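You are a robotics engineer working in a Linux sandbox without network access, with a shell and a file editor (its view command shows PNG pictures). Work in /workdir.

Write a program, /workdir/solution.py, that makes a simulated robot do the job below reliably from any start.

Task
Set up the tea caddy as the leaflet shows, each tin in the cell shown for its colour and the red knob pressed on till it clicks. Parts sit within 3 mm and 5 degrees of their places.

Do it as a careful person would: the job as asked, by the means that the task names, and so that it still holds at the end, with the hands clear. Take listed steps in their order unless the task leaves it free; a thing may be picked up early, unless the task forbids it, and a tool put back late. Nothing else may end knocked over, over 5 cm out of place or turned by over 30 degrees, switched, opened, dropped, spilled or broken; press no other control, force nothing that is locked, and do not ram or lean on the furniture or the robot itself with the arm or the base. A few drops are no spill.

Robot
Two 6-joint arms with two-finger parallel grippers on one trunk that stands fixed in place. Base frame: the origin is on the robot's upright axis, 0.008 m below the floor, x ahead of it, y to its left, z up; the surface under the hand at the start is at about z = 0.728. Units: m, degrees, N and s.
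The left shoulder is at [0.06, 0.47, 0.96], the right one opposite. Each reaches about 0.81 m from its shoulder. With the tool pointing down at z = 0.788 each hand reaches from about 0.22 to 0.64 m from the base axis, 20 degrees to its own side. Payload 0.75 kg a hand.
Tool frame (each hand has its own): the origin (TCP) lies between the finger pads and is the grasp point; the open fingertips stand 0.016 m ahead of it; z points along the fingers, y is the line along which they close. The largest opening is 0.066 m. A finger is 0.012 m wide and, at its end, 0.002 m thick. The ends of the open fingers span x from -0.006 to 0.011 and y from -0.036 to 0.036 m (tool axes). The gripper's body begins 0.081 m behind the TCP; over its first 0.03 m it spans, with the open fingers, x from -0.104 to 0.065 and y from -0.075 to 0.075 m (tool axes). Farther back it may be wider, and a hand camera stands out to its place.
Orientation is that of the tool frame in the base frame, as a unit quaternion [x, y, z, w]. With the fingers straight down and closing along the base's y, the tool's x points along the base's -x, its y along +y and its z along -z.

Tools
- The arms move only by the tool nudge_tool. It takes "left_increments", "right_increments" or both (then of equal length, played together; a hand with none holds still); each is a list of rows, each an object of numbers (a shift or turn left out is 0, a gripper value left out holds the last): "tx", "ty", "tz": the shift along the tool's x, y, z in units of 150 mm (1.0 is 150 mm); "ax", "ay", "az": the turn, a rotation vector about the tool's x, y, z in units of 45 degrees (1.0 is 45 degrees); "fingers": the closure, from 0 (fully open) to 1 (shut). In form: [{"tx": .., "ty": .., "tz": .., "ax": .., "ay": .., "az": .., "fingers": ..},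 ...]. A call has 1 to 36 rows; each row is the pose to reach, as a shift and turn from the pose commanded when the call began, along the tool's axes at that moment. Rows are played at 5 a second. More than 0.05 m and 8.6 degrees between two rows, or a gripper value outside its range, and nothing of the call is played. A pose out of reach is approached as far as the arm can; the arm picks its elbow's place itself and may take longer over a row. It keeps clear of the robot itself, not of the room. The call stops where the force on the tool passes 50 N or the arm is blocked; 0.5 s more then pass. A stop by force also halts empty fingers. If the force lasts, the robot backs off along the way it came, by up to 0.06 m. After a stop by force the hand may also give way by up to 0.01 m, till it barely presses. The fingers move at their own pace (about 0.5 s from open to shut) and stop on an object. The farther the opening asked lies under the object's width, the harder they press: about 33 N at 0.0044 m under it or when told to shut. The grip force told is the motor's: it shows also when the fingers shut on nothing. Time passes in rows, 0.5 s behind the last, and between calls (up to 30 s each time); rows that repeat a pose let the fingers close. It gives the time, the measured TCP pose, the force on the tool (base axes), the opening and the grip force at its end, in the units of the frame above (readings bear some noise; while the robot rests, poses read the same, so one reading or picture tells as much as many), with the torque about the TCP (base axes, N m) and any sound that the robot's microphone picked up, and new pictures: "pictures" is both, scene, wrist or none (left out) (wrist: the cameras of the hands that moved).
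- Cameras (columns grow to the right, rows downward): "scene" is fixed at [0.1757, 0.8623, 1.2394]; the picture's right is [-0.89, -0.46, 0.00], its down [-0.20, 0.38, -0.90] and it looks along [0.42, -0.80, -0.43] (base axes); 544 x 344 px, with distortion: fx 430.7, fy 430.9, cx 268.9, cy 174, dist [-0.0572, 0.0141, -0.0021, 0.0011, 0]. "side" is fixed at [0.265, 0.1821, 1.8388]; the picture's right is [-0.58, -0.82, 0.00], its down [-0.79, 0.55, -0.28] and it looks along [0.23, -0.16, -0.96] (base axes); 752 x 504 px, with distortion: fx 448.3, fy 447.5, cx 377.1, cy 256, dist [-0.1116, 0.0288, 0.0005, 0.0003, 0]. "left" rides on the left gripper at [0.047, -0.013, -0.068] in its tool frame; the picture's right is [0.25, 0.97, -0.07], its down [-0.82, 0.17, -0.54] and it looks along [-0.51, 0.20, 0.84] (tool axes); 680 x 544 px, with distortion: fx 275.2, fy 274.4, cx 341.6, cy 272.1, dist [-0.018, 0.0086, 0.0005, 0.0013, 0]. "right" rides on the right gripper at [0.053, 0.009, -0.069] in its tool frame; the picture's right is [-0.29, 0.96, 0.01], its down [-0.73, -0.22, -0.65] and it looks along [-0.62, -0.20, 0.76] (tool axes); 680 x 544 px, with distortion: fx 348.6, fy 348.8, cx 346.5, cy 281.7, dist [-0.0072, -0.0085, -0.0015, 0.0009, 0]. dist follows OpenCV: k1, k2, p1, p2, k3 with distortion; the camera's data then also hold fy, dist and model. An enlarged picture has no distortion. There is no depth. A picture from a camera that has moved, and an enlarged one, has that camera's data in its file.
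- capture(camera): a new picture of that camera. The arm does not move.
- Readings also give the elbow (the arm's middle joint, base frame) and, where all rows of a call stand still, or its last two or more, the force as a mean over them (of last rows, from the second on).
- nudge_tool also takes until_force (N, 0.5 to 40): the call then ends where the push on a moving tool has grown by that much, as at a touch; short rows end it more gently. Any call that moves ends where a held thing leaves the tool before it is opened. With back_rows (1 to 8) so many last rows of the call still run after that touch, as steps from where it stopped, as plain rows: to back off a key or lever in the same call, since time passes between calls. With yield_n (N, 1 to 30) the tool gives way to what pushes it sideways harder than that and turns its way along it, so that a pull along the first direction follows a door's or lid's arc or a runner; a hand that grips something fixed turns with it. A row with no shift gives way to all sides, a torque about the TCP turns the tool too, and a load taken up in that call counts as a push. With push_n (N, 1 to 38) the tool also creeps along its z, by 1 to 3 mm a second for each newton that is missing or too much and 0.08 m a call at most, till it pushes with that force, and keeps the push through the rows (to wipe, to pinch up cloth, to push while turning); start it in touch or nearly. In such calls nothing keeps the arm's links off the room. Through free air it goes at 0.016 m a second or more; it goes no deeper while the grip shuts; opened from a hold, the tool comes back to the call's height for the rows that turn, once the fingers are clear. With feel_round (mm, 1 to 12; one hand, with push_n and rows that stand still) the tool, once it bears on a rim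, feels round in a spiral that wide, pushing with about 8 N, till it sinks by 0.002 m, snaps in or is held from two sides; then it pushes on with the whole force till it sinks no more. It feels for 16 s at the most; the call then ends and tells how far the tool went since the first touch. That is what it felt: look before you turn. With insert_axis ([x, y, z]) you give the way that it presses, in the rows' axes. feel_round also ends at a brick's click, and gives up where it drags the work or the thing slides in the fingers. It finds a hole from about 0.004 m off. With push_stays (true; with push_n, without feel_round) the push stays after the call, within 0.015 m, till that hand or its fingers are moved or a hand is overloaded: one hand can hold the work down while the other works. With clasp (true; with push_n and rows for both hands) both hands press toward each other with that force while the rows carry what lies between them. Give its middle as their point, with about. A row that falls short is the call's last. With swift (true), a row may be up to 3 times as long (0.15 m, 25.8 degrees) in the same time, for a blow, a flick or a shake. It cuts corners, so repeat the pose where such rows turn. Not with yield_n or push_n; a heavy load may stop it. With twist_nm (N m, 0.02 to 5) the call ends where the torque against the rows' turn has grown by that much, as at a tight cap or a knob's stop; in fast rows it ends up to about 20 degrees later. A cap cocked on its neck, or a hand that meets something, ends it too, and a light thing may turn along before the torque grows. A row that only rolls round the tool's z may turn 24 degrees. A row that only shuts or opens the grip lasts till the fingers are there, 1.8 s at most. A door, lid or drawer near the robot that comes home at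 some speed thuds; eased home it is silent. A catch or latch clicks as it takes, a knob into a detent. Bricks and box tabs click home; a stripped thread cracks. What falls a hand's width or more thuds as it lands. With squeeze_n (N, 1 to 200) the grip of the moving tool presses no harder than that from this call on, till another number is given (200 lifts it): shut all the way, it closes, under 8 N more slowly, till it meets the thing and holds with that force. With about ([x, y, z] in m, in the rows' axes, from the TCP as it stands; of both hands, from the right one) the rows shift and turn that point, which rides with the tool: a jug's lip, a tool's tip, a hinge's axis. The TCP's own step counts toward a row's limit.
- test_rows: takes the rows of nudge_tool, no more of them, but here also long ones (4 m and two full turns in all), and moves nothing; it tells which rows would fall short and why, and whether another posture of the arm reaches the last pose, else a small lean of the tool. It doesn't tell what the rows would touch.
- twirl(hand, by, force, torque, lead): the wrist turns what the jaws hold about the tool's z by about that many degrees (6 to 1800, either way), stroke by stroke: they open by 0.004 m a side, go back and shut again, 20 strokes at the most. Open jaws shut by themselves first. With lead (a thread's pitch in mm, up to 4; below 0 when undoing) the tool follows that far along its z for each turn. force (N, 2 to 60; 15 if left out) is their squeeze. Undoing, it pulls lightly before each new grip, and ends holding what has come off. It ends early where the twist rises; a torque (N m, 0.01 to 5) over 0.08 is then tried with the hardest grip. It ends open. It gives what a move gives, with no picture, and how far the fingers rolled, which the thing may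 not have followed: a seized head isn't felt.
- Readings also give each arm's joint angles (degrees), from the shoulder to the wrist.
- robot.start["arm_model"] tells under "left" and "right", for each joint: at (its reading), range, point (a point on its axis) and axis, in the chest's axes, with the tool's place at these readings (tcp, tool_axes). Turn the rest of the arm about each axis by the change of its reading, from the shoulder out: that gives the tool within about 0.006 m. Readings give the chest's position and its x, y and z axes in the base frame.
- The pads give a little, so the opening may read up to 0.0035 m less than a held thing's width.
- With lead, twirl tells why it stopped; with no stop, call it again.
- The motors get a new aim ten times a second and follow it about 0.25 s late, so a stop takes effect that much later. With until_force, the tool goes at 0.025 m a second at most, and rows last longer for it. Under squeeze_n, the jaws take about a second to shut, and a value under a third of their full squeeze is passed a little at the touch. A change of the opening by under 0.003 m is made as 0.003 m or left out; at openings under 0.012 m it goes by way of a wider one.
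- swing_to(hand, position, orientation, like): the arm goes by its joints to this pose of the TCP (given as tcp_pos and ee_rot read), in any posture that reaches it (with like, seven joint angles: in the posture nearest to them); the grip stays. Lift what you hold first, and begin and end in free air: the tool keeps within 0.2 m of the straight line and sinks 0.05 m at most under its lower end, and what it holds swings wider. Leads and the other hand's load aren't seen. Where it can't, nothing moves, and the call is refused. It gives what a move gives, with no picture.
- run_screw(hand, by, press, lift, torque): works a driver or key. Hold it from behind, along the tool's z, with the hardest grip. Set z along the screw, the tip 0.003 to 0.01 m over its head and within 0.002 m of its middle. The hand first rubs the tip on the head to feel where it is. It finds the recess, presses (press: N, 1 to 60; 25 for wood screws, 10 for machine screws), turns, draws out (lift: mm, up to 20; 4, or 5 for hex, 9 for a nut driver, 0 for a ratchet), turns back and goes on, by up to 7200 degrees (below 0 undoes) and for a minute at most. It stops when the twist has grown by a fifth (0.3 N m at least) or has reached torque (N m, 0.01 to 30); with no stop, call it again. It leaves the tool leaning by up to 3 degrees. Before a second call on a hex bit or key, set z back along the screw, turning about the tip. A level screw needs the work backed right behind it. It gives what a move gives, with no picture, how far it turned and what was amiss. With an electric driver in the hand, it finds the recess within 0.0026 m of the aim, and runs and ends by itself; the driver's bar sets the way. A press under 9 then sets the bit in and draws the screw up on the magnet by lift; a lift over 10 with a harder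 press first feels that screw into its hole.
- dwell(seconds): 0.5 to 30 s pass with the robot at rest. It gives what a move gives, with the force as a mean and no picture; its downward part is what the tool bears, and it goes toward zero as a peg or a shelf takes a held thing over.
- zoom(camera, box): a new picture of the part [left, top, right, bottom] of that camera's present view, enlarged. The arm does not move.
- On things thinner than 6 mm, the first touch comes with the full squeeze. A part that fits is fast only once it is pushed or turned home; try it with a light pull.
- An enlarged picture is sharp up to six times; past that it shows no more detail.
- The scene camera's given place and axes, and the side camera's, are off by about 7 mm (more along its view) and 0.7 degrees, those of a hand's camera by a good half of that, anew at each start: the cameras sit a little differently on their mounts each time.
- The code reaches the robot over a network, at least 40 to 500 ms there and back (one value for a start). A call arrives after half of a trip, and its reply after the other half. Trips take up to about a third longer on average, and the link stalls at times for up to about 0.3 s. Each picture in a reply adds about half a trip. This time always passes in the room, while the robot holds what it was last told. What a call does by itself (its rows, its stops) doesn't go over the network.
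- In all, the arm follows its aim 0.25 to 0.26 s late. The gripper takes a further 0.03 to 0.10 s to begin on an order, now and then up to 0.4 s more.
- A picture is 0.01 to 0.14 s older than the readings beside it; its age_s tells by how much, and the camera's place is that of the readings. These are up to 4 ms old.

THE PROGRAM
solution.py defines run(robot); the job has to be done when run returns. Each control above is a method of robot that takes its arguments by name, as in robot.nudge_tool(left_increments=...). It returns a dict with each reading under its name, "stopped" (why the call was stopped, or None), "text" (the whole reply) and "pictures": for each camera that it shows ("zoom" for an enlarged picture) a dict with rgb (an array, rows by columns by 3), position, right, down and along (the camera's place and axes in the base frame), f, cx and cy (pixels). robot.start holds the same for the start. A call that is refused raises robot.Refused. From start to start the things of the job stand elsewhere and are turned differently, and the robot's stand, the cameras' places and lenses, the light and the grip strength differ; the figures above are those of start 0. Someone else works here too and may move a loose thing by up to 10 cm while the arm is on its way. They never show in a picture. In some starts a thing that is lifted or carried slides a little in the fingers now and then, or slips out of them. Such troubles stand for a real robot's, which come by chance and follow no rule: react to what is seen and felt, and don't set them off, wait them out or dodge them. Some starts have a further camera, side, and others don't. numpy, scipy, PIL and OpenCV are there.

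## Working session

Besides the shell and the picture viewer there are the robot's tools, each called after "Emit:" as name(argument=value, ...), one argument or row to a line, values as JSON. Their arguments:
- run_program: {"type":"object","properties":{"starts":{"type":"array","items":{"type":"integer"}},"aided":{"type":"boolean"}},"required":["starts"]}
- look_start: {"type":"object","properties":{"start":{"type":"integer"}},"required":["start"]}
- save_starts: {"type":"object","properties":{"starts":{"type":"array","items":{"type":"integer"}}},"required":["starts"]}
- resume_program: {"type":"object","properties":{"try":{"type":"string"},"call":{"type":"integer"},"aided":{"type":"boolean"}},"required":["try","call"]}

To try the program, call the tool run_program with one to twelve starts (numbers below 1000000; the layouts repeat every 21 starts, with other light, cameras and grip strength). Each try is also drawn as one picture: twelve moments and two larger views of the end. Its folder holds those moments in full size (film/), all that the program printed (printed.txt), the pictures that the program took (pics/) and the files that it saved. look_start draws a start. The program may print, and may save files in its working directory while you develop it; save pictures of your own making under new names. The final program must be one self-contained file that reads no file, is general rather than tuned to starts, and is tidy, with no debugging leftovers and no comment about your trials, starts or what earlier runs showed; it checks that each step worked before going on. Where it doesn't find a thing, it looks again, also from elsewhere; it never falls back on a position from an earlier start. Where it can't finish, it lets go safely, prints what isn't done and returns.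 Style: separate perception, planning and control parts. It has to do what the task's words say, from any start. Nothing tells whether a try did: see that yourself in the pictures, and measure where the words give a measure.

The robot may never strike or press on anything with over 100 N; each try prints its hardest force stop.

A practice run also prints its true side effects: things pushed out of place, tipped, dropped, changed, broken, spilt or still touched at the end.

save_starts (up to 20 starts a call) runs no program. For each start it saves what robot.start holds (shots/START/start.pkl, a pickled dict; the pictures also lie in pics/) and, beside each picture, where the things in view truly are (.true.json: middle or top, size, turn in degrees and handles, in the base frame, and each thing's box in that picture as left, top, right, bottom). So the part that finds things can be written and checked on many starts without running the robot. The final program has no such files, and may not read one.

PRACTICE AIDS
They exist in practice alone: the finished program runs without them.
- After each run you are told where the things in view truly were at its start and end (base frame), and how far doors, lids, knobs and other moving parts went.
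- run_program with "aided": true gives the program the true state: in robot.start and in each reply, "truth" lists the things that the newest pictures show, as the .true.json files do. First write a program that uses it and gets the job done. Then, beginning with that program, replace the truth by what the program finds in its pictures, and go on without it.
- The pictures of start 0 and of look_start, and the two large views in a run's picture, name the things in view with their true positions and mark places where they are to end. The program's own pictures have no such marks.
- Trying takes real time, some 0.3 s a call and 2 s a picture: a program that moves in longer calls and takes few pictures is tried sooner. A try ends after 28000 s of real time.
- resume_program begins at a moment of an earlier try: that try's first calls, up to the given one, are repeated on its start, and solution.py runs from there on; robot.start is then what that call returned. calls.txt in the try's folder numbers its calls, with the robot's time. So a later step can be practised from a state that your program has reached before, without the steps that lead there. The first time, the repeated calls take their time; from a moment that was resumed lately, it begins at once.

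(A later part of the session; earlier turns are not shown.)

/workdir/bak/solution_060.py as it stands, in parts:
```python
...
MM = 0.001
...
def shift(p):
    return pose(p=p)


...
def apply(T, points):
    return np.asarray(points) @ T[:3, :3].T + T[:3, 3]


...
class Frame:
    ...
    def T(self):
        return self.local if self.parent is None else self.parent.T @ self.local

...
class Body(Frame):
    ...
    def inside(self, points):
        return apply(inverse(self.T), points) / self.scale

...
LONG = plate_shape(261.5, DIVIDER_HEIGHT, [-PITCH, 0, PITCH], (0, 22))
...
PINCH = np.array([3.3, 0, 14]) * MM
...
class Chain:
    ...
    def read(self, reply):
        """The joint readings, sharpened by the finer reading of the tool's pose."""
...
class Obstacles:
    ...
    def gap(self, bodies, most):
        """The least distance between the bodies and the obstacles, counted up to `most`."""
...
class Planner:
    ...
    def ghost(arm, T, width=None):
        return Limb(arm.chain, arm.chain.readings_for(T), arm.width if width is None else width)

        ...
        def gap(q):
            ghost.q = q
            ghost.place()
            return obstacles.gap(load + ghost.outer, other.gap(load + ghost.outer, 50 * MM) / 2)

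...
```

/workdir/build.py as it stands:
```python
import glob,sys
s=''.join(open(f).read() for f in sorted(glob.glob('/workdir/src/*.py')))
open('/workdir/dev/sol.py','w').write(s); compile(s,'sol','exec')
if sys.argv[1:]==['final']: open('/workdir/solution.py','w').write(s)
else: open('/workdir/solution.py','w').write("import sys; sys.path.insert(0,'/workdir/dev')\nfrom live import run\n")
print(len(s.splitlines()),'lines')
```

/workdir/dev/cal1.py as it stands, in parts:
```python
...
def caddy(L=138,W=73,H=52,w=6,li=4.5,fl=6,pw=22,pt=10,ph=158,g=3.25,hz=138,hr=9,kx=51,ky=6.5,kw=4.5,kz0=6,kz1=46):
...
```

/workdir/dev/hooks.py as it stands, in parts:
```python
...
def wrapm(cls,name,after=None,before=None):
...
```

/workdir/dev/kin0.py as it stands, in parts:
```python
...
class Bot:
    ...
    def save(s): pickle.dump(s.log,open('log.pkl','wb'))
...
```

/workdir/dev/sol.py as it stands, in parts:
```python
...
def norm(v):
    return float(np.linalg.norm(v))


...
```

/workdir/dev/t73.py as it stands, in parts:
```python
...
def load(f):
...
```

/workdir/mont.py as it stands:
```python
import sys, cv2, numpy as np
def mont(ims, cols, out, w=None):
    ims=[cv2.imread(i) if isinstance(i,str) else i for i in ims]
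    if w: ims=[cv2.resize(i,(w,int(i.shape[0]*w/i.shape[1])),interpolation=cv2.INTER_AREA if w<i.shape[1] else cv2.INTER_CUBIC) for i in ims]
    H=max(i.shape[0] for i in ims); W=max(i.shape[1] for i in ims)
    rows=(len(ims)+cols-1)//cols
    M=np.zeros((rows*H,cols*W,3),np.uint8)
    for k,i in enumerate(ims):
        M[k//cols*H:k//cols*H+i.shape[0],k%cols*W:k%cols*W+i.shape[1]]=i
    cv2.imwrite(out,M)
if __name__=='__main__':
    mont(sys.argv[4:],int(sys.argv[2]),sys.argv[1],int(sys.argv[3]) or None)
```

```bash
cd /workdir && python3 - <<'EOF'
from PIL import Image
import glob
fs=sorted(glob.glob('/workdir/runs/060_start375/film/*.png')); print(fs, Image.open(fs[0]).size)
W,H=Image.open(fs[0]).size
ims=[Image.open(f).crop((int(.17*W),int(.42*H),int(.47*W),int(.8*H))).resize((600,480),Image.LANCZOS) for f in fs[6:]]
M=Image.new('RGB',(1800,960))
for k,i in enumerate(ims): M.paste(i,(k%3*600,k//3*480))
M.save('/workdir/v/a.png')
EOF
grep -h "SEATED card" runs/059_*/log.txt; grep -h "JUDGE" runs/059_*/log.txt | cut -c1-400 | head -3; grep -n "JUDGE" -B25 dev/live.py | head -60
```

```text
['/workdir/runs/060_start375/film/00_0s.png', '/workdir/runs/060_start375/film/01_37s.png', '/workdir/runs/060_start375/film/02_107s.png', '/workdir/runs/060_start375/film/03_172s.png', '/workdir/runs/060_start375/film/04_237s.png', '/workdir/runs/060_start375/film/05_335s.png', '/workdir/runs/060_start375/film/06_460s.png', '/workdir/runs/060_start375/film/07_635s.png', '/workdir/runs/060_start375/film/08_831s.png', '/workdir/runs/060_start375/film/09_1023s.png', '/workdir/runs/060_start375/film/10_1206s.png', '/workdir/runs/060_start375/film/11_1342s.png'] (640, 400)
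304 542s SEATED card [-0.5 -0.1 0.4 0.5 -0.3 0.3]
328 461s SEATED card [1.1 0.5 -0.9 0.1 -0.0 -0.1]
340 478s SEATED card [0.2 -0.0 -1.1 0.0 0.0 0.0]
325 455s SEATED card [0.6 0.1 0.7 0.5 -0.3 0.3]
304 507s SEATED card [0.6 -0.4 -1.4 0.1 -0.0 -0.2]
297 424s SEATED card [-0.2 -0.4 -0.9 0.2 -0.5 0.1]
284 436s SEATED card [-0.9 -0.2 0.3 0.2 0.0 0.4]
266 368s SEATED card [1.0 -0.5 0.4 0.4 -0.2 0.4]
318 548s SEATED card [0.1 0.1 -1.2 0.0 -0.2 -0.1]
284 487s SEATED card [0.7 -0.3 0.6 0.6 -0.3 0.3]
299 445s SEATED card [0.6 -0.2 0.8 0.4 -0.3 0.3]
283 423s SEATED card [0.5 -0.1 -1.1 -0.0 -0.0 0.3]
844 1544s JUDGE caddy true [0.2 0.4 -0.2] belief [0.0 0.0 0.0]
844 1544s JUDGE short divider true [0.7 -0.2 0.0] belief [-0.4 -0.8 -0.6]
844 1544s JUDGE short divider true [0.2 -0.1 0.0] belief [0.0 -0.4 -0.4]
48-        for k in range(max(step,1),len(job.plan)+1):
49-            if k not in CFG.get('steps',[k]): continue
50-            if not mock and k>step: job.rig._call(P.dwell,seconds=.5); checkpoint(job,k)
51-            n,a,args,p=job.plan[k-1]
52-            for s in CFG.get('shove',[]):
53-                if s[0]==k: job.attempt(partial(shove,job,p,s[1]),p)
54-            job.attempt(partial(getattr(job,a),*args),p)
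55-        print('DONE',G.n,end=' ')
56-    except Trouble as e: print('GAVE UP',end=' '); job.give_up()
57-    except Exception as e: log(traceback.format_exc()); print('CRASH',traceback.format_exc()[-400:])
58-    if not mock: pickle.dump(job.world,open('world.pkl','wb'))
59-    if G.truth and not mock:
60-        try: judge(robot,job.world)
61-        except Exception as e: print('nojudge',repr(e)[:60])
62-def judge(robot,w):
63-    tr={}
64-    for c in robot.start['pictures']:
65-        for t in robot.capture(camera=c).get('truth',[]): tr[t['name']+str(t['centre'])]=t
66-    nm=lambda n:{'tea caddy':'caddy','tea menu card':'card','caddy handle':'rod','handle knob':'knob'}.get(n,NAMES.get(n.split()[0],'')+' tin' if 'tin' in n else n)
67-    B=[b for b in w.group(w.caddy) if any(nm(t['name'])==b.name for t in tr.values())]
68-    Q=np.array([min((np.array(t['centre']) for t in tr.values() if nm(t['name'])==b.name),key=lambda c:norm(c-b.middle)) for b in B])
69-    P=apply(inverse(w.caddy.T),[b.middle for b in B]); p,q=P-P.mean(0),Q-Q.mean(0)
70-    a=np.arctan2(np.cross(q,p)[:,2].sum(),(q*p)[:,:2].sum()); L=q@turn(Z*a).T; ref=[k for k,b in enumerate(B) if b.shape in(CADDY,SHORT,LONG)]
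71-    W=np.array([min((apply(T,b.shape.centre*b.scale) for T in w.seats(b.shape)),key=lambda c:norm(c-m),default=m) for b,m in zip(B,P)])
72-    L+=(W-L)[ref].mean(0); T=[k for k,b in enumerate(B) if b.shape is TIN]
73:    for k,b in enumerate(B): log('JUDGE',b.name,'true',v((L-W)[k]/MM),'belief',v((P-W)[k]/MM))
74:    e=np.linalg.norm((L-W)[:,:2],axis=1)/MM; print(f'JUDGE n={len(B)} worst {B[e.argmax()].name} {e.max():.1f}',end=' ')
```

```bash
cd /workdir && grep "JUDGE card true" runs/0[3-5]*/log.txt | python3 -c "
import sys,re,numpy as np
R=[]
for l in sys.stdin:
    m=re.findall(r'\[([^\]]*)\]',l); t=np.array(m[0].split(),float); b=np.array(m[1].split(),float); R.append((np.linalg.norm(t[:2]),l.split('/')[1],t,b))
R=[r for r in R if r[0]<10]
print(len(R)); 
for r in sorted(R,key=lambda r:-r[0])[:22]: print('%.1f'%r[0],*r[1:])
print(np.histogram([r[2][1] for r in R],np.arange(-3.25,3.5,.5)))
"; python3 - <<'EOF'
import json,glob
f=sorted(glob.glob('/workdir/shots/18/pics/*true.json'))[0]
d=json.load(open(f)); d=d if isinstance(d,list) else d.get('things',d)
for t in d:
    if 'card' in t['name'] or 'long' in t['name']: print(t)
EOF
```

```text
120
2.9 033_start122 [1.6 2.4 0.2] [ 0.3 -0.9  0.4]
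2.9 044_start327 [ 1.2 -2.6  0.5] [ 0.5 -1.9 -1.6]
2.8 035_start151 [1.6 2.3 0.5] [ 0.9  2.7 -0.8]
2.6 048_start344 [ 1.4 -2.2 -0.1] [ 0.2 -3.  -1.3]
2.5 044_start332 [ 0.8 -2.4  0.3] [ 0.1 -3.   0.5]
2.5 044_start324 [ 0.7 -2.4 -0.6] [ 0.1  0.3 -0.6]
2.5 059_start368 [0.6 2.4 0.3] [-0.2  0.  -1.2]
2.5 033_start114 [ 0.9  2.3 -0.7] [ 0.3  2.5 -1.1]
2.4 031_start13 [-0.2  2.4  0.1] [-0.8 -0.9  0.2]
2.4 035_start163 [-0.6  2.3 -0.2] [-0.9  1.7 -1.1]
2.3 042_start274 [ 1.6 -1.7 -0. ] [ 0.3  0.3 -1.3]
2.2 035_start160 [-1.3 -1.8  0.1] [-1.6 -3.   0.9]
2.2 041_start253 [-0.3 -2.2  0.4] [-0.3 -2.7 -1.2]
2.1 042_start286 [-1.   1.9  0. ] [-1.   2.2 -1. ]
2.1 032_start11 [ 0.7 -2.   0.3] [ 0.3 -2.4 -1.2]
2.1 043_start308 [-0.7  2.   0.1] [-0.7  1.5 -1.2]
2.1 058_start3 [-2.   0.7  0.3] [-1.1 -0.6  0.7]
2.1 033_start119 [ 1.1 -1.8  0.1] [ 0.6 -0.  -1. ]
2.1 043_start301 [ 0.2  2.1 -0.4] [-0.   1.7 -1.2]
2.1 039_start238 [ 1.2 -1.7 -0.4] [ 0.7 -2.4 -1.4]
2.1 035_start165 [1.  1.8 0.6] [ 0.2  2.4 -1.1]
2.0 035_start157 [-0.4  2.  -0.3] [-0.5  2.  -1. ]
(array([ 0,  3,  5,  6,  7, 19, 40, 15,  7,  5,  7,  6,  0]), array([-3.25, -2.75, -2.25, -1.75, -1.25, -0.75, -0.25,  0.25,  0.75,
        1.25,  1.75,  2.25,  2.75,  3.25]))
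{'name': 'long divider', 'centre': [0.624, 0.357, 0.744], 'size': [0.261, 0.005, 0.044], 'yaw': -86.0, 'tilt': 0, 'foot_top_z': [0.722, 0.766], 'box': [347, 293, 431, 323]}
{'name': 'tea menu card', 'centre': [0.664, 0.365, 0.78], 'size': [0.1, 0.005, 0.115], 'yaw': -85.0, 'tilt': 0, 'foot_top_z': [0.722, 0.837], 'box': [392, 320, 445, 378]}
```

View /workdir/v/a.png

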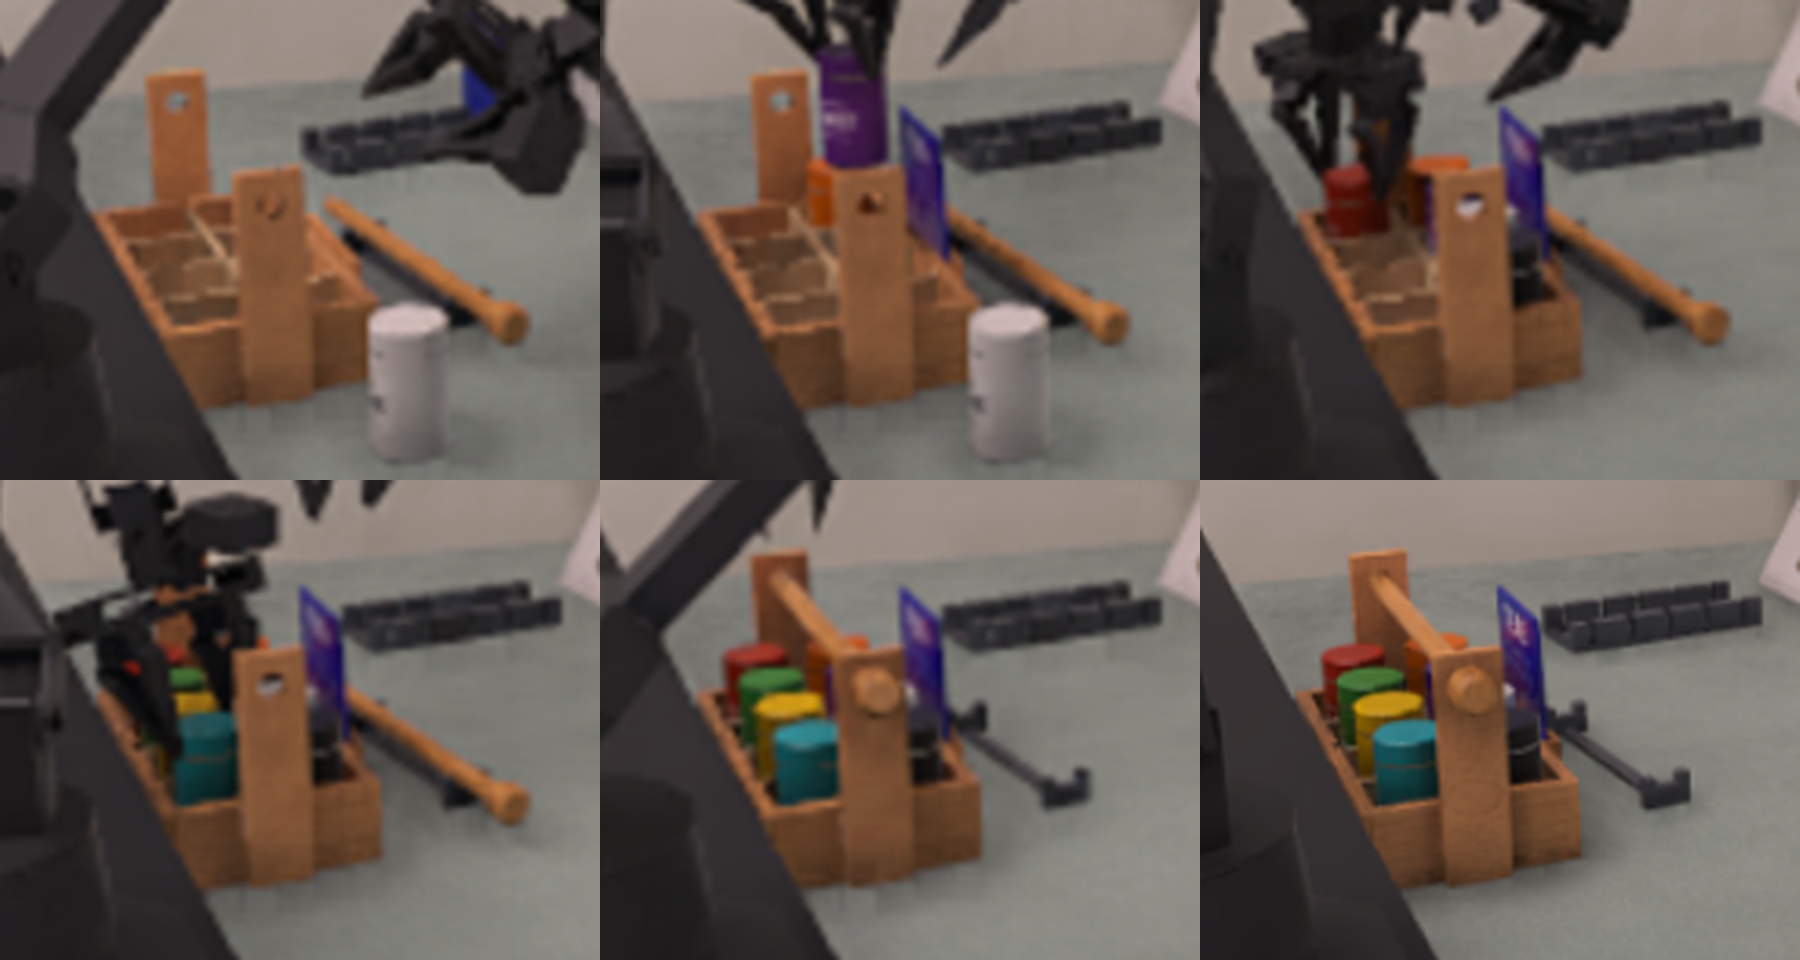

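```bash
cd /workdir && sed -n 225,345p runs/060_start378/calls.txt | cut -c1-70 | awk '{printf "%s | ", $0} NR%3==0{print ""}' | cut -c1-200; ls runs/060_start378/pics | wc -l; ls runs/060_start378/pics | sed -n 90,150p | tr '\n' ' '
```

```text
225 399.8 s zoom | 226 401.7 s nudge_tool | 227 403.0 s nudge_tool | 
228 404.3 s nudge_tool | 229 405.6 s nudge_tool | 230 406.9 s nudge_tool | 
231 408.4 s nudge_tool | 232 409.9 s nudge_tool | 233 411.6 s nudge_tool | 
234 413.4 s nudge_tool | 235 415.1 s nudge_tool | 236 416.4 s nudge_tool | 
237 417.9 s nudge_tool | 238 419.2 s nudge_tool | 239 420.7 s nudge_tool | 
240 421.9 s nudge_tool | 241 424.6 s nudge_tool | 242 425.9 s nudge_tool | 
243 426.3 s capture | 244 426.8 s capture | 245 427.4 s zoom | 
246 429.2 s nudge_tool | 247 430.6 s nudge_tool | 248 431.9 s nudge_tool | 
249 433.2 s nudge_tool | 250 434.7 s nudge_tool | 251 436.2 s nudge_tool | 
252 438.0 s nudge_tool | 253 439.7 s nudge_tool | 254 441.4 s nudge_tool | 
255 442.6 s nudge_tool | 256 444.0 s nudge_tool | 257 445.3 s nudge_tool | 
258 446.6 s nudge_tool | 259 447.9 s nudge_tool | 260 450.6 s nudge_tool | 
261 451.0 s capture | 262 451.6 s capture | 263 452.1 s zoom | 
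264 453.9 s nudge_tool | 265 455.1 s nudge_tool | 266 456.4 s nudge_tool | 
267 457.7 s nudge_tool | 268 459.2 s nudge_tool | 269 460.6 s nudge_tool | 
270 462.3 s nudge_tool | 271 463.6 s nudge_tool | 272 464.9 s nudge_tool | 
273 466.1 s nudge_tool | 274 467.4 s nudge_tool | 275 468.8 s nudge_tool | 
276 473.7 s nudge_tool | 277 487.9 s nudge_tool | 278 493.8 s nudge_tool | 
279 494.2 s capture | 280 502.8 s nudge_tool | 281 503.1 s capture | 
282 504.7 s nudge_tool | 283 507.5 s nudge_tool | 284 508.8 s nudge_tool | 
285 510.1 s nudge_tool | 286 510.5 s capture | 287 512.0 s nudge_tool | 
288 513.3 s nudge_tool | 289 514.6 s nudge_tool | 290 516.0 s nudge_tool | 
291 517.5 s nudge_tool | 292 518.6 s swing_to | 293 520.9 s nudge_tool | 
294 526.1 s nudge_tool | 295 526.6 s capture | 296 535.0 s nudge_tool | 
297 536.1 s nudge_tool | 298 536.5 s capture | 299 538.0 s nudge_tool | 
300 540.7 s nudge_tool | 301 542.0 s nudge_tool | 302 543.3 s nudge_tool | 
303 544.5 s nudge_tool | 304 544.9 s capture | 305 546.4 s nudge_tool | 
306 547.7 s nudge_tool | 307 549.0 s nudge_tool | 308 550.4 s nudge_tool | 
309 551.9 s nudge_tool | 310 554.2 s nudge_tool | 311 555.3 s swing_to | 
312 557.7 s nudge_tool | 313 564.1 s nudge_tool | 314 570.7 s nudge_tool | 
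315 571.1 s capture | 316 571.7 s capture | 317 572.2 s zoom | 
318 578.1 s nudge_tool | 319 579.4 s nudge_tool | 320 579.8 s capture | 
321 580.3 s capture | 322 580.9 s zoom | 323 582.6 s nudge_tool | 
324 583.9 s nudge_tool | 325 585.2 s nudge_tool | 326 586.5 s nudge_tool | 
327 587.8 s nudge_tool | 328 589.1 s nudge_tool | 329 590.4 s nudge_tool | 
330 591.9 s nudge_tool | 331 593.4 s nudge_tool | 332 595.0 s nudge_tool | 
333 596.7 s nudge_tool | 334 598.0 s nudge_tool | 335 599.3 s nudge_tool | 
336 600.6 s nudge_tool | 337 601.9 s nudge_tool | 338 603.2 s nudge_tool | 
339 604.7 s nudge_tool | 340 606.0 s nudge_tool | 341 607.3 s nudge_tool | 
342 608.6 s nudge_tool | 343 609.0 s capture | 344 609.5 s capture | 
345 610.1 s zoom | 
628
156_left.png 157_right.json 157_right.png 158_zoom.json 158_zoom.png 160_left.json 160_left.png 161_right.json 161_right.png 162_zoom.json 162_zoom.png 172_left.json 172_left.png 173_right.json 173_right.png 174_zoom.json 174_zoom.png 178_left.json 178_left.png 179_right.json 179_right.png 180_zoom.json 180_zoom.png 184_left.json 184_left.png 186_left.json 186_left.png 192_left.json 192_left.png 193_right.json 193_right.png 194_zoom.json 194_zoom.png 196_left.json 196_left.png 197_right.json 197_right.png 198_zoom.json 198_zoom.png 209_left.json 209_left.png 210_right.json 210_right.png 211_zoom.json 211_zoom.png 215_left.json 215_left.png 216_right.json 216_right.png 217_zoom.json 217_zoom.png 221_left.json 221_left.png 223_left.json 223_left.png 225_left.json 225_left.png 232_left.json 232_left.png 233_right.json 233_right.png 
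```

```bash
cd /workdir/runs/060_start378/pics && ls *.png | sed -n 74,112p | tr '\n' ' '; cd /workdir; P=runs/060_start378/pics; python3 mont.py v/a.png 3 600 $(ls $P/*.png | awk -F/ '{n=substr($4,1,3)+0; if(n>=268&&n<=292) print}' | tail -3) $(ls $P/*.png | awk -F/ '{n=substr($4,1,3)+0; if(n>=293&&n<=302) print}' | head -3)
```

```text
232_left.png 233_right.png 234_zoom.png 236_left.png 237_right.png 238_zoom.png 256_left.png 257_right.png 258_zoom.png 278_left.png 279_right.png 280_zoom.png 297_left.png 298_right.png 299_zoom.png 316_left.png 319_right.png 324_right.png 333_right.png 337_left.png 343_left.png 355_left.png 356_right.png 357_zoom.png 360_left.png 361_right.png 362_zoom.png 384_left.png 385_right.png 386_zoom.png 390_left.png 391_right.png 392_zoom.png 395_left.png 399_left.png 406_left.png 407_right.png 408_zoom.png 410_left.png 
```

View /workdir/v/a.png

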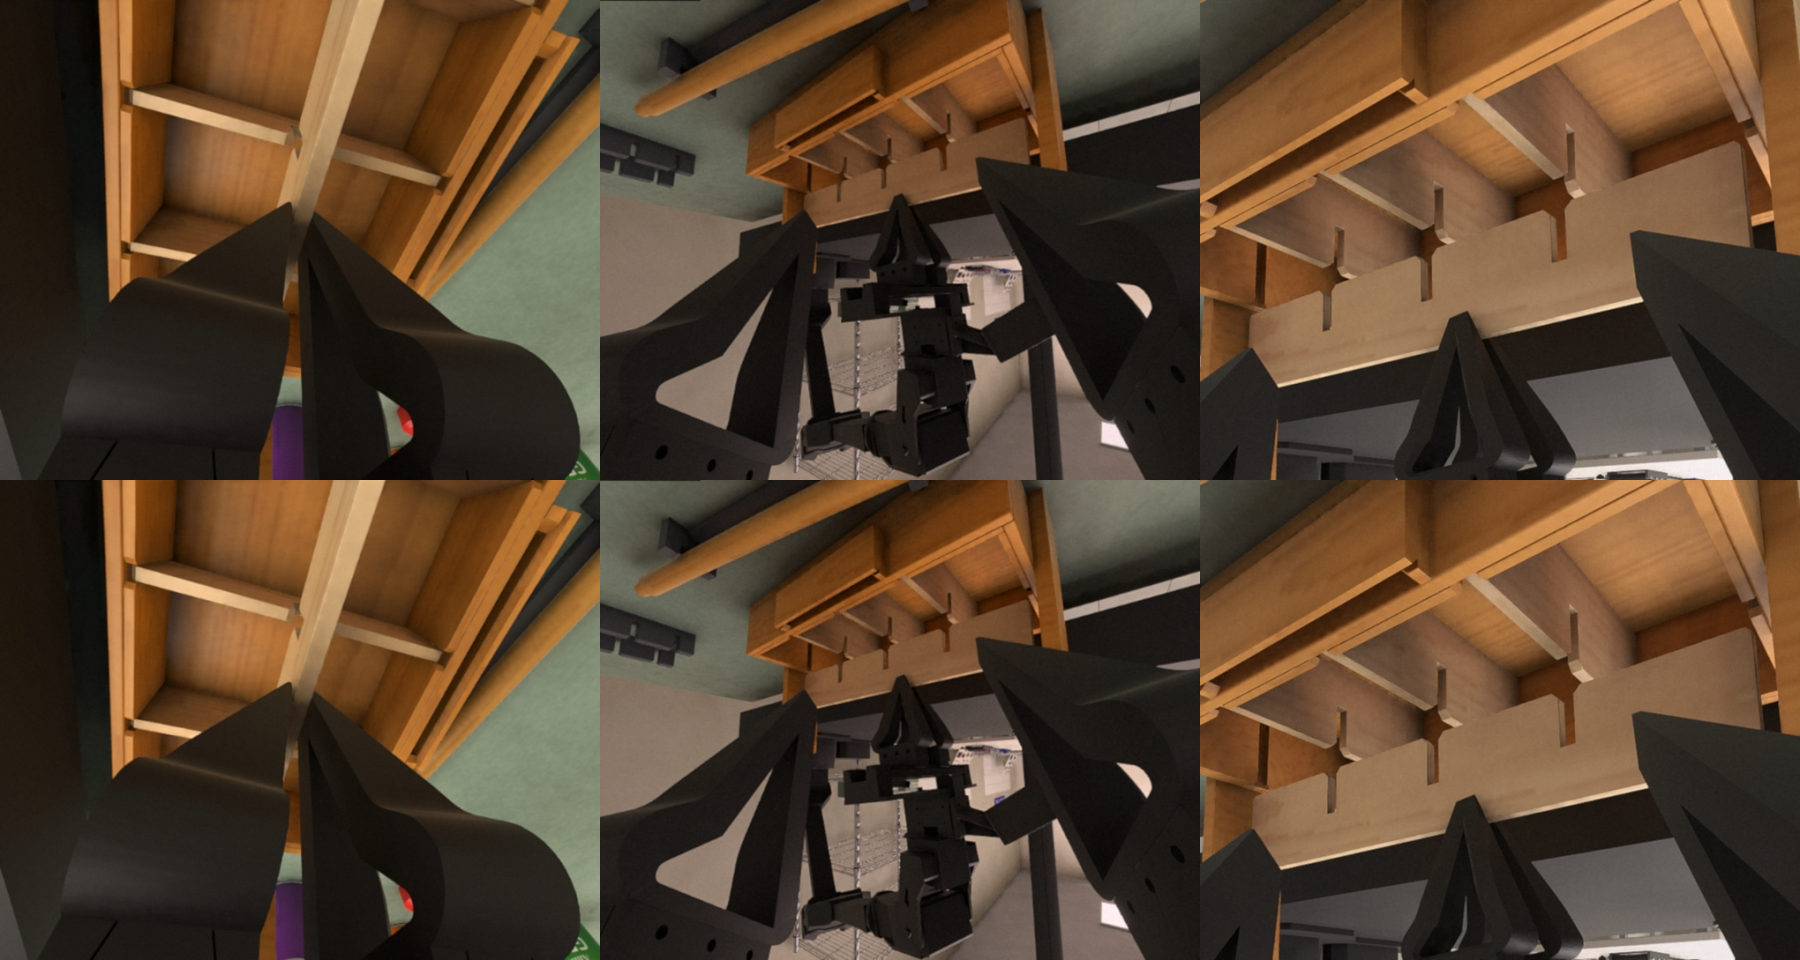

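```bash
cd /workdir && cat > solution.py <<'EOF'
import numpy as np
def run(robot):
    r = robot.start
    print({k: r[k] for k in ("left_tcp_pos", "left_ee_rot", "left_force", "left_wrist_torque", "left_gripper_width")})
    seen = {}
    for c in ("scene", "left", "right", "side"):
        try:
            r = robot.capture(camera=c)
        except robot.Refused:
            continue
        for t in r.get("truth", []):
            if "divider" in t["name"] or t["name"] == "tea caddy":
                seen[str(t["centre"]) + t["name"]] = t
            if t["name"] == "tea caddy" and c != "left":
                l, u, rr, b = t["box"]
                robot.zoom(camera=c, box=[max(l - 15, 0), max(u - 30, 0), rr + 15, b + (90 if c == "right" else 10)])
    for t in seen.values():
        print(t["name"], t["centre"], t["yaw"], t.get("tilt"), t["foot_top_z"])
EOF
```

```text
(no output)
```

Emit:
resume_program(
  try="060_start378",
  call=240,
  aided=true,
)

```text
start 378: the program crashed; ended at 423 s after 1 calls; force stops 0; side effects: tea long is still touched; tea chest is still touched; picture: runs/061_start378/film.png
truly, at the start (base frame, m): tea caddy middle [0.593, -0.031, 0.812], turned -86.0 degrees; short divider middle [0.392, 0.352, 0.76], turned -93.0 degrees; short divider middle [0.435, 0.35, 0.76], turned -93.0 degrees; short divider middle [0.477, 0.348, 0.76], turned -93.0 degrees; long divider middle [0.52, 0.346, 0.76], turned -93.0 degrees; tea menu card middle [0.562, 0.344, 0.798], turned -93.0 degrees; assam tea tin middle [0.436, -0.408, 0.774], turned -80.0 degrees; green tea tin middle [0.694, -0.243, 0.774], turned -101.0 degrees; chamomile tea tin middle [0.569, -0.23, 0.774], turned -109.0 degrees; mint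 tea tin middle [0.544, -0.38, 0.774], turned -92.0 degrees; rooibos tea tin middle [0.514, -0.31, 0.774], turned -72.0 degrees; berry tea tin middle [0.353, -0.251, 0.774], turned -64.0 degrees; jasmine tea tin middle [0.63, -0.431, 0.774], turned -91.0 degrees; chai tea tin middle [0.68, -0.339, 0.774], turned -92.0 degrees; caddy handle middle [0.407, 0.02, 0.754], turned 167.0 degrees; handle knob middle [0.484, -0.215, 0.739], turned -127.0 degrees
truly, at the end (base frame, m): tea caddy middle [0.283, 0.036, 0.812], turned -90.0 degrees; short divider middle [0.278, -0.034, 0.76], turned -180.0 degrees; short divider middle [0.277, 0.035, 0.76], turned 0.0 degrees; short divider middle [0.277, 0.105, 0.76], turned -180.0 degrees; long divider middle [0.278, 0.036, 0.769], turned -90.0 degrees; tea menu card middle [0.561, 0.344, 0.798], turned -93.0 degrees; assam tea tin middle [0.436, -0.408, 0.774], turned -80.0 degrees; green tea tin middle [0.694, -0.243, 0.774], turned -101.0 degrees; chamomile tea tin middle [0.569, -0.23, 0.774], turned -109.0 degrees; mint tea tin middle [0.544, -0.38, 0.774], turned -92.0 degrees; rooibos tea tin middle [0.514, -0.31, 0.774], turned -72.0 degrees; berry tea tin middle [0.353, -0.251, 0.774], turned -64.0 degrees; jasmine tea tin middle [0.63, -0.431, 0.774], turned -91.0 degrees; chai tea tin middle [0.68, -0.339, 0.774], turned -92.0 degrees; caddy handle middle [0.407, 0.02, 0.754], turned 167.0 degrees; handle knob middle [0.484, -0.215, 0.739], turned -127.0 degrees
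{'left_tcp_pos': [0.2779, 0.0107, 0.7978], 'left_ee_rot': [0.693, 0.719, 0.044, -0.031], 'left_force': [-1.2, 4.7, 4.8], 'left_wrist_torque': [-0.96, -0.05, -0.13], 'left_gripper_width': 0.0042}
Traceback (most recent call last):
  File "solution.py", line 15, in run
    l, u, rr, b = t["box"]
                  ~^^^^^^^
KeyError: 'box'
```

```bash
cd /workdir && cp bak/solution_060.py solution.py && ls runs | tail -2 && ls runs/061*/pics/*.png && python3 mont.py v/a.png 2 800 $(ls runs/061*/pics/*zoom.png | head -2)
```

```text
060_start383
061_start378
runs/061_start378/pics/276_scene.pngls: cannot access 'runs/061*/pics/*zoom.png': No such file or directory
Traceback (most recent call last):
  File "/workdir/mont.py", line 12, in <module>
    mont(sys.argv[4:],int(sys.argv[2]),sys.argv[1],int(sys.argv[3]) or None)
    ~~~~^^^^^^^^^^^^^^^^^^^^^^^^^^^^^^^^^^^^^^^^^^^^^^^^^^^^^^^^^^^^^^^^^^^^
  File "/workdir/mont.py", line 5, in mont
    H=max(i.shape[0] for i in ims); W=max(i.shape[1] for i in ims)
ValueError: max() iterable argument is empty
```

View /workdir/v/a.png

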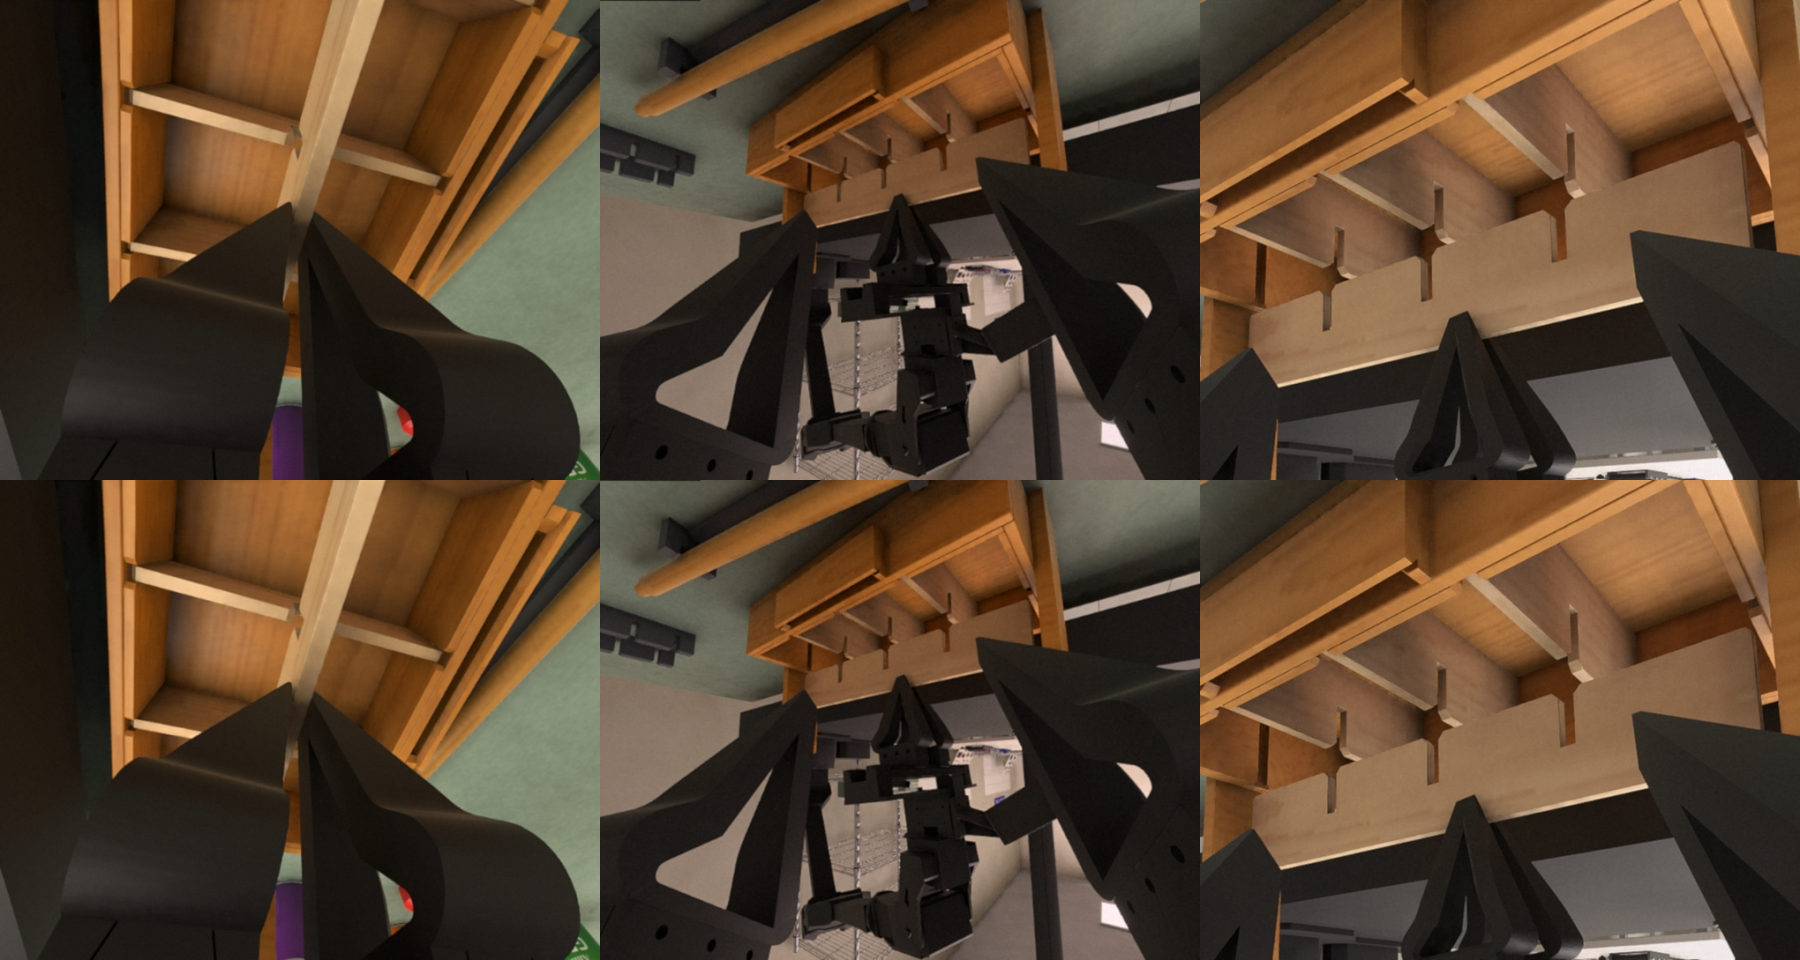

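```bash
cd /workdir && python3 - <<'EOF'
from PIL import Image
i=Image.open('/workdir/runs/061_start378/pics/276_scene.png'); W,H=i.size
i.crop((0,int(.1*H),int(.6*W),int(.9*H))).resize((1000,int(1000*.8*H/(.6*W))),Image.LANCZOS).save('/workdir/v/a.png')
EOF
grep -n "POST_ROOM\|def scraped_by" -B1 -A7 src/h_planning.py | head -70; grep -n "def grips_on" -A32 src/h_planning.py
```

```text
6-
7:POST_ROOM = 1.5 * MM
8-
9-
10-class Obstacles:
11-    def __init__(self, bodies, floor):
12-        self.bodies, self.floor = bodies, floor
13-        self.skins = [body.outside(body.shape.skin) for body in bodies]
14-        self.lo, self.hi = (np.reshape([f(skin, axis=0) for skin in self.skins], (-1, 3)) for f in (np.min, np.max))
--
29-
30:    def scraped_by(self, palm):
31-        """Whether the gripper's body would rub on a post, and so wedge the caddy between itself and its load."""
32:        return Obstacles([b for b in self.bodies if b.shape is CADDY], 0).gap([palm], 2 * POST_ROOM) < POST_ROOM
33-
34-
35-def pinch(point, azimuth, lean):
36-    """The tool's pose when it pinches a point from above, leaning along the azimuth."""
37-    R = turn(Z * azimuth * DEG) @ turn(Y * (180 - lean) * DEG)
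38-    return pose(R, point - R @ PINCH)
39-
--
91-                total = cost + ((10 * MM - gap) / (6 * MM)) ** 3 if gap > -2 * MM else np.inf
92:                if total >= bound or gap < POST_ROOM and obstacles.scraped_by(hand.tool):
93-                    break
94-            else:
95-                bound, best = total, T
96-        return bound, best
97-
98-    def choose(self, arm, part, grips, stations, bound=20.0):
99-        """The best of the (cost, grip) pairs: its whole cost, the grip and the part's pose at each station."""
318:def grips_on(part):
319-    """The ways to hold a part, as pairs of a cost and the tool's pose in the part's frame."""
320-    top = part.shape.vertices[:, 2].max() * part.scale
321-    if part.shape in (TIN, KNOB):
322-        depth = (18 if part.shape is TIN else 11) * MM
323-        if part.upright:
324-            outermost = [(6.5, pinch((top - 0.7 * depth) * Z - np.sign(lean) * thickness_of(part) / 6 * X, 0, lean))
325-                         for lean in (-91, -84, -70, -63, 63, 70, 84, 91)]
326-            return [((lean / 35) ** 2, pinch((top - depth) * Z, 0, lean)) for lean in range(-84, 85, 7)] + outermost
327-        return [(abs(lean) / 90, pinch(np.interp(abs(lean), (70, 110), (top - depth, depth)) * Z, 0, lean))
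328-                for lean in range(-175, 180, 10)]
329-    places = {SHORT: [(19, 14, 0.5), (30, 14, 0.75), (40, 14, 1), (44, 11, 1.3)], CARD: [(0, 14, 0), (25, 14, 0.6)],
330-              LONG: [(19, 14, 0.5), (30, 14, 0.75), (19, 9, 1.2), (85, 14, 6)]}[part.shape]
331-    return [(cost + (lean / 30) ** 2 + 0.2 * (x * np.cos(azimuth * DEG) < 0),
332-             pinch(np.array([x * MM, 0, top - depth * MM]), azimuth, lean))
333-            for aside, depth, cost in places for x in sorted({-aside, aside})
334-            for azimuth in (0, 180) for lean in (*range(-56, 57, 8), -4, 4)]
335-
336-
337-def bottom_grips(plate):
338-    return [(cost + 1, plate.flipped(pose()) @ grip) for cost, grip in grips_on(plate)]
339-
340-
341-def edge_grips(plate, farthest=56):
342-    """Grips across the height of a divider that lies flat on either face, up to so many mm from its middle."""
343-    places = [x for x in (24, 42, 56, 90, 120) if x <= min(farthest, plate.shape.vertices[:, 0].max() / MM)]
344-    return [(x / 40 + (lean / 30) ** 2,
345-             pose(turn(face * X * np.pi / 2), (plate.shape.centre + end * x * MM * X) * plate.scale)
346-             @ pinch(np.zeros(3), azimuth, lean))
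347-            for x, end, face, azimuth, lean in itertools.product(places, (-1, 1), (-1, 1), (0, 180), range(-48, 49, 8))]
348-
349-
350-def grasp_pose(part, grip):
```

View /workdir/v/a.png

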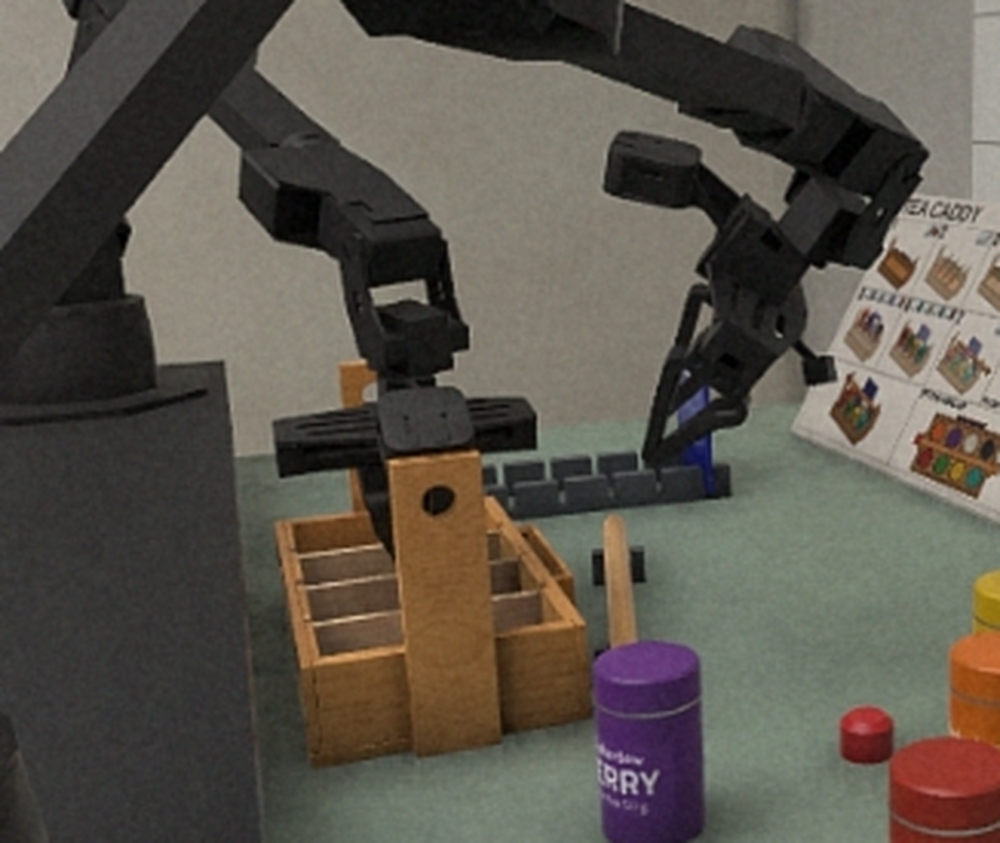

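```bash
cd /workdir; cat dev/t104.py; sed -n 72,118p src/h_planning.py; cat dev/mockall.sh
```

```text
import sys
src=open('/workdir/dev/mock.py').read()
head,tail=src.split("for st in map(int")
exec(head)
def report(job,move):
    pl=job.planner; w=job.world; out=[]
    sts=[move.source,move.target] if len(move.poses)>1 else [move.target]
    for st,T in zip(sts,[move.poses[0],move.poses[-1]]):
        ob=Obstacles([b for b in w.known if b is not move.part and b not in st.ignore],0)
        gh=[pl.ghost(move.arm,shift(s*st.way_out)@T@move.grip,st.width) for s in (0,.15,.3,.5,.75,1)]
        palm=min(ob.gap([g.tool,g.links[1]],.02) for g in gh)/MM; fing=min(ob.gap(g.fingers,.02) for g in gh)/MM
        trunk=min(Obstacles([w.trunk],0).gap(g.outer,.02) for g in gh)/MM
        out.append((palm,fing,trunk))
    first=move.part.shape is SHORT and sum(p.parent is w.caddy for p in w.shorts)==0
    if min(min(o) for o in out)<2.5 or first:
        T=move.poses[-1]@move.grip
        print('\n   ',move.part.name,'cost %.1f'%move.cost,'palm/fing/trunk',*[v(o) for o in out],*(['s %.3f'%w.scale,'caddy',v(w.caddy.p[:2]/MM),'off %.0f'%((apply(T,PINCH)-w.caddy.p)[0]/MM),'zx %.2f xx %.0f'%(T[0,2],T[0,0])] if first else []),end='')
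wrapm(Skills,'pick',None,lambda job,move:report(job,move))
Job.squeeze_handle=lambda job,g:setattr(job.rig,'clicks',1)
exec("for st in map(int"+tail)

    def _best_stand(self, arm, grip, station, obstacles, bound):
        """The cheapest of a station's poses for this grip, if one costs less than the bound."""
        options, most = [], 1 + 0.06 * self.variety
        for T in station.poses:
            strain = arm.chain.strain(T @ grip)
            if strain <= most:
                strain = max(strain, arm.chain.strain(shift(station.way_out) @ T @ grip))
            if strain <= most:
                options.append((0.5 * strain ** 2 + 0.03 * abs(arm.chain.solve(T @ grip)[5])
                                + 0.3 * (1 + (T @ grip)[2, 2]), T))
        best = None
        for cost, T in sorted(options, key=lambda option: option[0]):
            if cost >= bound:
                break
            gap = 10 * MM
            for share in (0, 0.4, 1):
                hand = self.ghost(arm, shift(share * station.way_out) @ T @ grip, station.width)
                gap = obstacles.gap(hand.outer, gap)
                total = cost + ((10 * MM - gap) / (6 * MM)) ** 3 if gap > -2 * MM else np.inf
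                if total >= bound or gap < POST_ROOM and obstacles.scraped_by(hand.tool):
                    break
            else:
                bound, best = total, T
        return bound, best

    def choose(self, arm, part, grips, stations, bound=20.0):
        """The best of the (cost, grip) pairs: its whole cost, the grip and the part's pose at each station."""
        obstacles, best = [self.obstacles(None, (part, *station.ignore), station.crowd) for station in stations], None
        for others in obstacles:
            others.floor = np.clip(part.bottom, others.floor - 5 * MM, others.floor)   # the table's height at the part
        for cost, grip in sorted(((cost + self.whim(), grip) for cost, grip in grips), key=lambda option: option[0]):
            poses = []
            while cost < bound and len(poses) < len(stations):
                more, T = self._best_stand(arm, grip, stations[len(poses)], obstacles[len(poses)], bound - cost)
                cost = np.inf if T is None else cost + more
                poses.append(T)
            if cost < bound:
                bound, best = cost, (cost, grip, poses)
        return best

    def _waypoints(self, chain, corners):
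        """Joint readings, a row apart, along straight lines in joint space."""
        path = [corners[0]]
        for a, b in zip(corners, corners[1:]):
            poses = [chain.forward(q) for q in np.linspace(a, b, 7)]
            steps = np.array([difference(A, B) for A, B in zip(poses, poses[1:])])
cd /workdir/dev; python3 mock.py 0 1 2 3 4 5 6 7 8 9 > /tmp/m1.txt 2>&1 & python3 mock.py 10 11 12 13 14 15 16 17 18 19 > /tmp/m2.txt 2>&1; wait; cat /tmp/m1.txt /tmp/m2.txt | sed -E 's/([a-z ]{4,6} [0-9]+ \[[^]]*\]; )*([a-z ]{4,6} [0-9]+) \[[^]]*\];/\2/'
```

```bash
cd /workdir && cat > dev/t110.py <<'EOF'
# planned room for the long divider, per layout (mock)
import sys
src=open('/workdir/dev/mock.py').read()
head,tail=src.split("for st in map(int")
exec(head)
class Enough(BaseException): pass
def report(job,move):
    if move.part.shape is not LONG: return
    pl=job.planner; w=job.world; T=move.poses[-1]@move.grip
    gh=[pl.ghost(move.arm,shift(s*move.target.way_out)@T,move.target.width) for s in (0,.1,.2,.4)]
    ob=Obstacles([b for b in w.known if b is not move.part],0)
    print('\nLONG s %.3f cost %.2f'%(w.scale,move.cost),'palm %.1f'%(min(Obstacles([w.caddy],0).gap([g.tool],.03) for g in gh)/MM),'fing %.1f'%(min(ob.gap(g.fingers,.03) for g in gh)/MM),'right %.0f'%(w.caddy.inside(apply(T,PINCH))[0]/MM),'zy %.2f xy %.0f'%(T[1,2],T[1,0]))
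    raise Enough
wrapm(Skills,'pick',None,lambda job,move:report(job,move))
for a in sys.argv[1:]:
    sys.argv=['x',a]
    try: exec("for st in map(int"+tail)
    except Enough: pass
EOF
python3 build.py > /dev/null; cd dev; (python3 t110.py 0 1 2 3 4 5 6 7 8 9 >/tmp/a1 2>&1 & python3 t110.py 10 11 12 13 14 15 16 18 19 > /tmp/a2 2>&1; wait); cat /tmp/a1 /tmp/a2 | grep "LONG\|Error"; cp ../bak/solution_060.py ../solution.py
```

```text
LONG s 1.061 cost 2.12 palm 16.0 fing 6.6 right 18 zy -0.00 xy 1
LONG s 1.061 cost 2.48 palm 16.0 fing 6.6 right 18 zy -0.00 xy 1
LONG s 1.015 cost 1.85 palm 9.7 fing 6.7 right 19 zy -0.00 xy 1
LONG s 0.933 cost 2.66 palm 30.0 fing 7.6 right -20 zy -0.07 xy 1
LONG s 1.046 cost 1.77 palm 13.9 fing 6.7 right 18 zy -0.00 xy 1
LONG s 1.000 cost 1.82 palm 7.6 fing 6.2 right 19 zy -0.00 xy 1
LONG s 0.960 cost 2.30 palm 30.0 fing 7.5 right -20 zy -0.07 xy 1
LONG s 0.927 cost 3.18 palm 30.0 fing 7.6 right -20 zy -0.07 xy 1
LONG s 1.021 cost 1.87 palm 10.5 fing 6.7 right 19 zy -0.00 xy 1
LONG s 1.049 cost 2.22 palm 14.3 fing 6.7 right 18 zy -0.00 xy 1
LONG s 0.973 cost 1.78 palm 30.0 fing 6.3 right -20 zy -0.00 xy 1
LONG s 1.055 cost 1.96 palm 15.1 fing 6.7 right 18 zy -0.00 xy 1
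LONG s 1.067 cost 2.30 palm 16.8 fing 6.6 right 18 zy -0.00 xy 1
LONG s 1.003 cost 1.92 palm 8.0 fing 6.8 right 19 zy -0.00 xy 1
LONG s 0.957 cost 2.56 palm 30.0 fing 7.5 right -20 zy -0.07 xy 1
LONG s 1.052 cost 1.91 palm 14.7 fing 6.7 right 18 zy -0.00 xy 1
LONG s 0.939 cost 2.50 palm 30.0 fing 7.6 right -20 zy -0.07 xy 1
LONG s 0.994 cost 1.86 palm 30.0 fing 14.8 right -30 zy -0.00 xy 1
LONG s 0.933 cost 2.80 palm 30.0 fing 7.6 right -20 zy -0.07 xy 1
```

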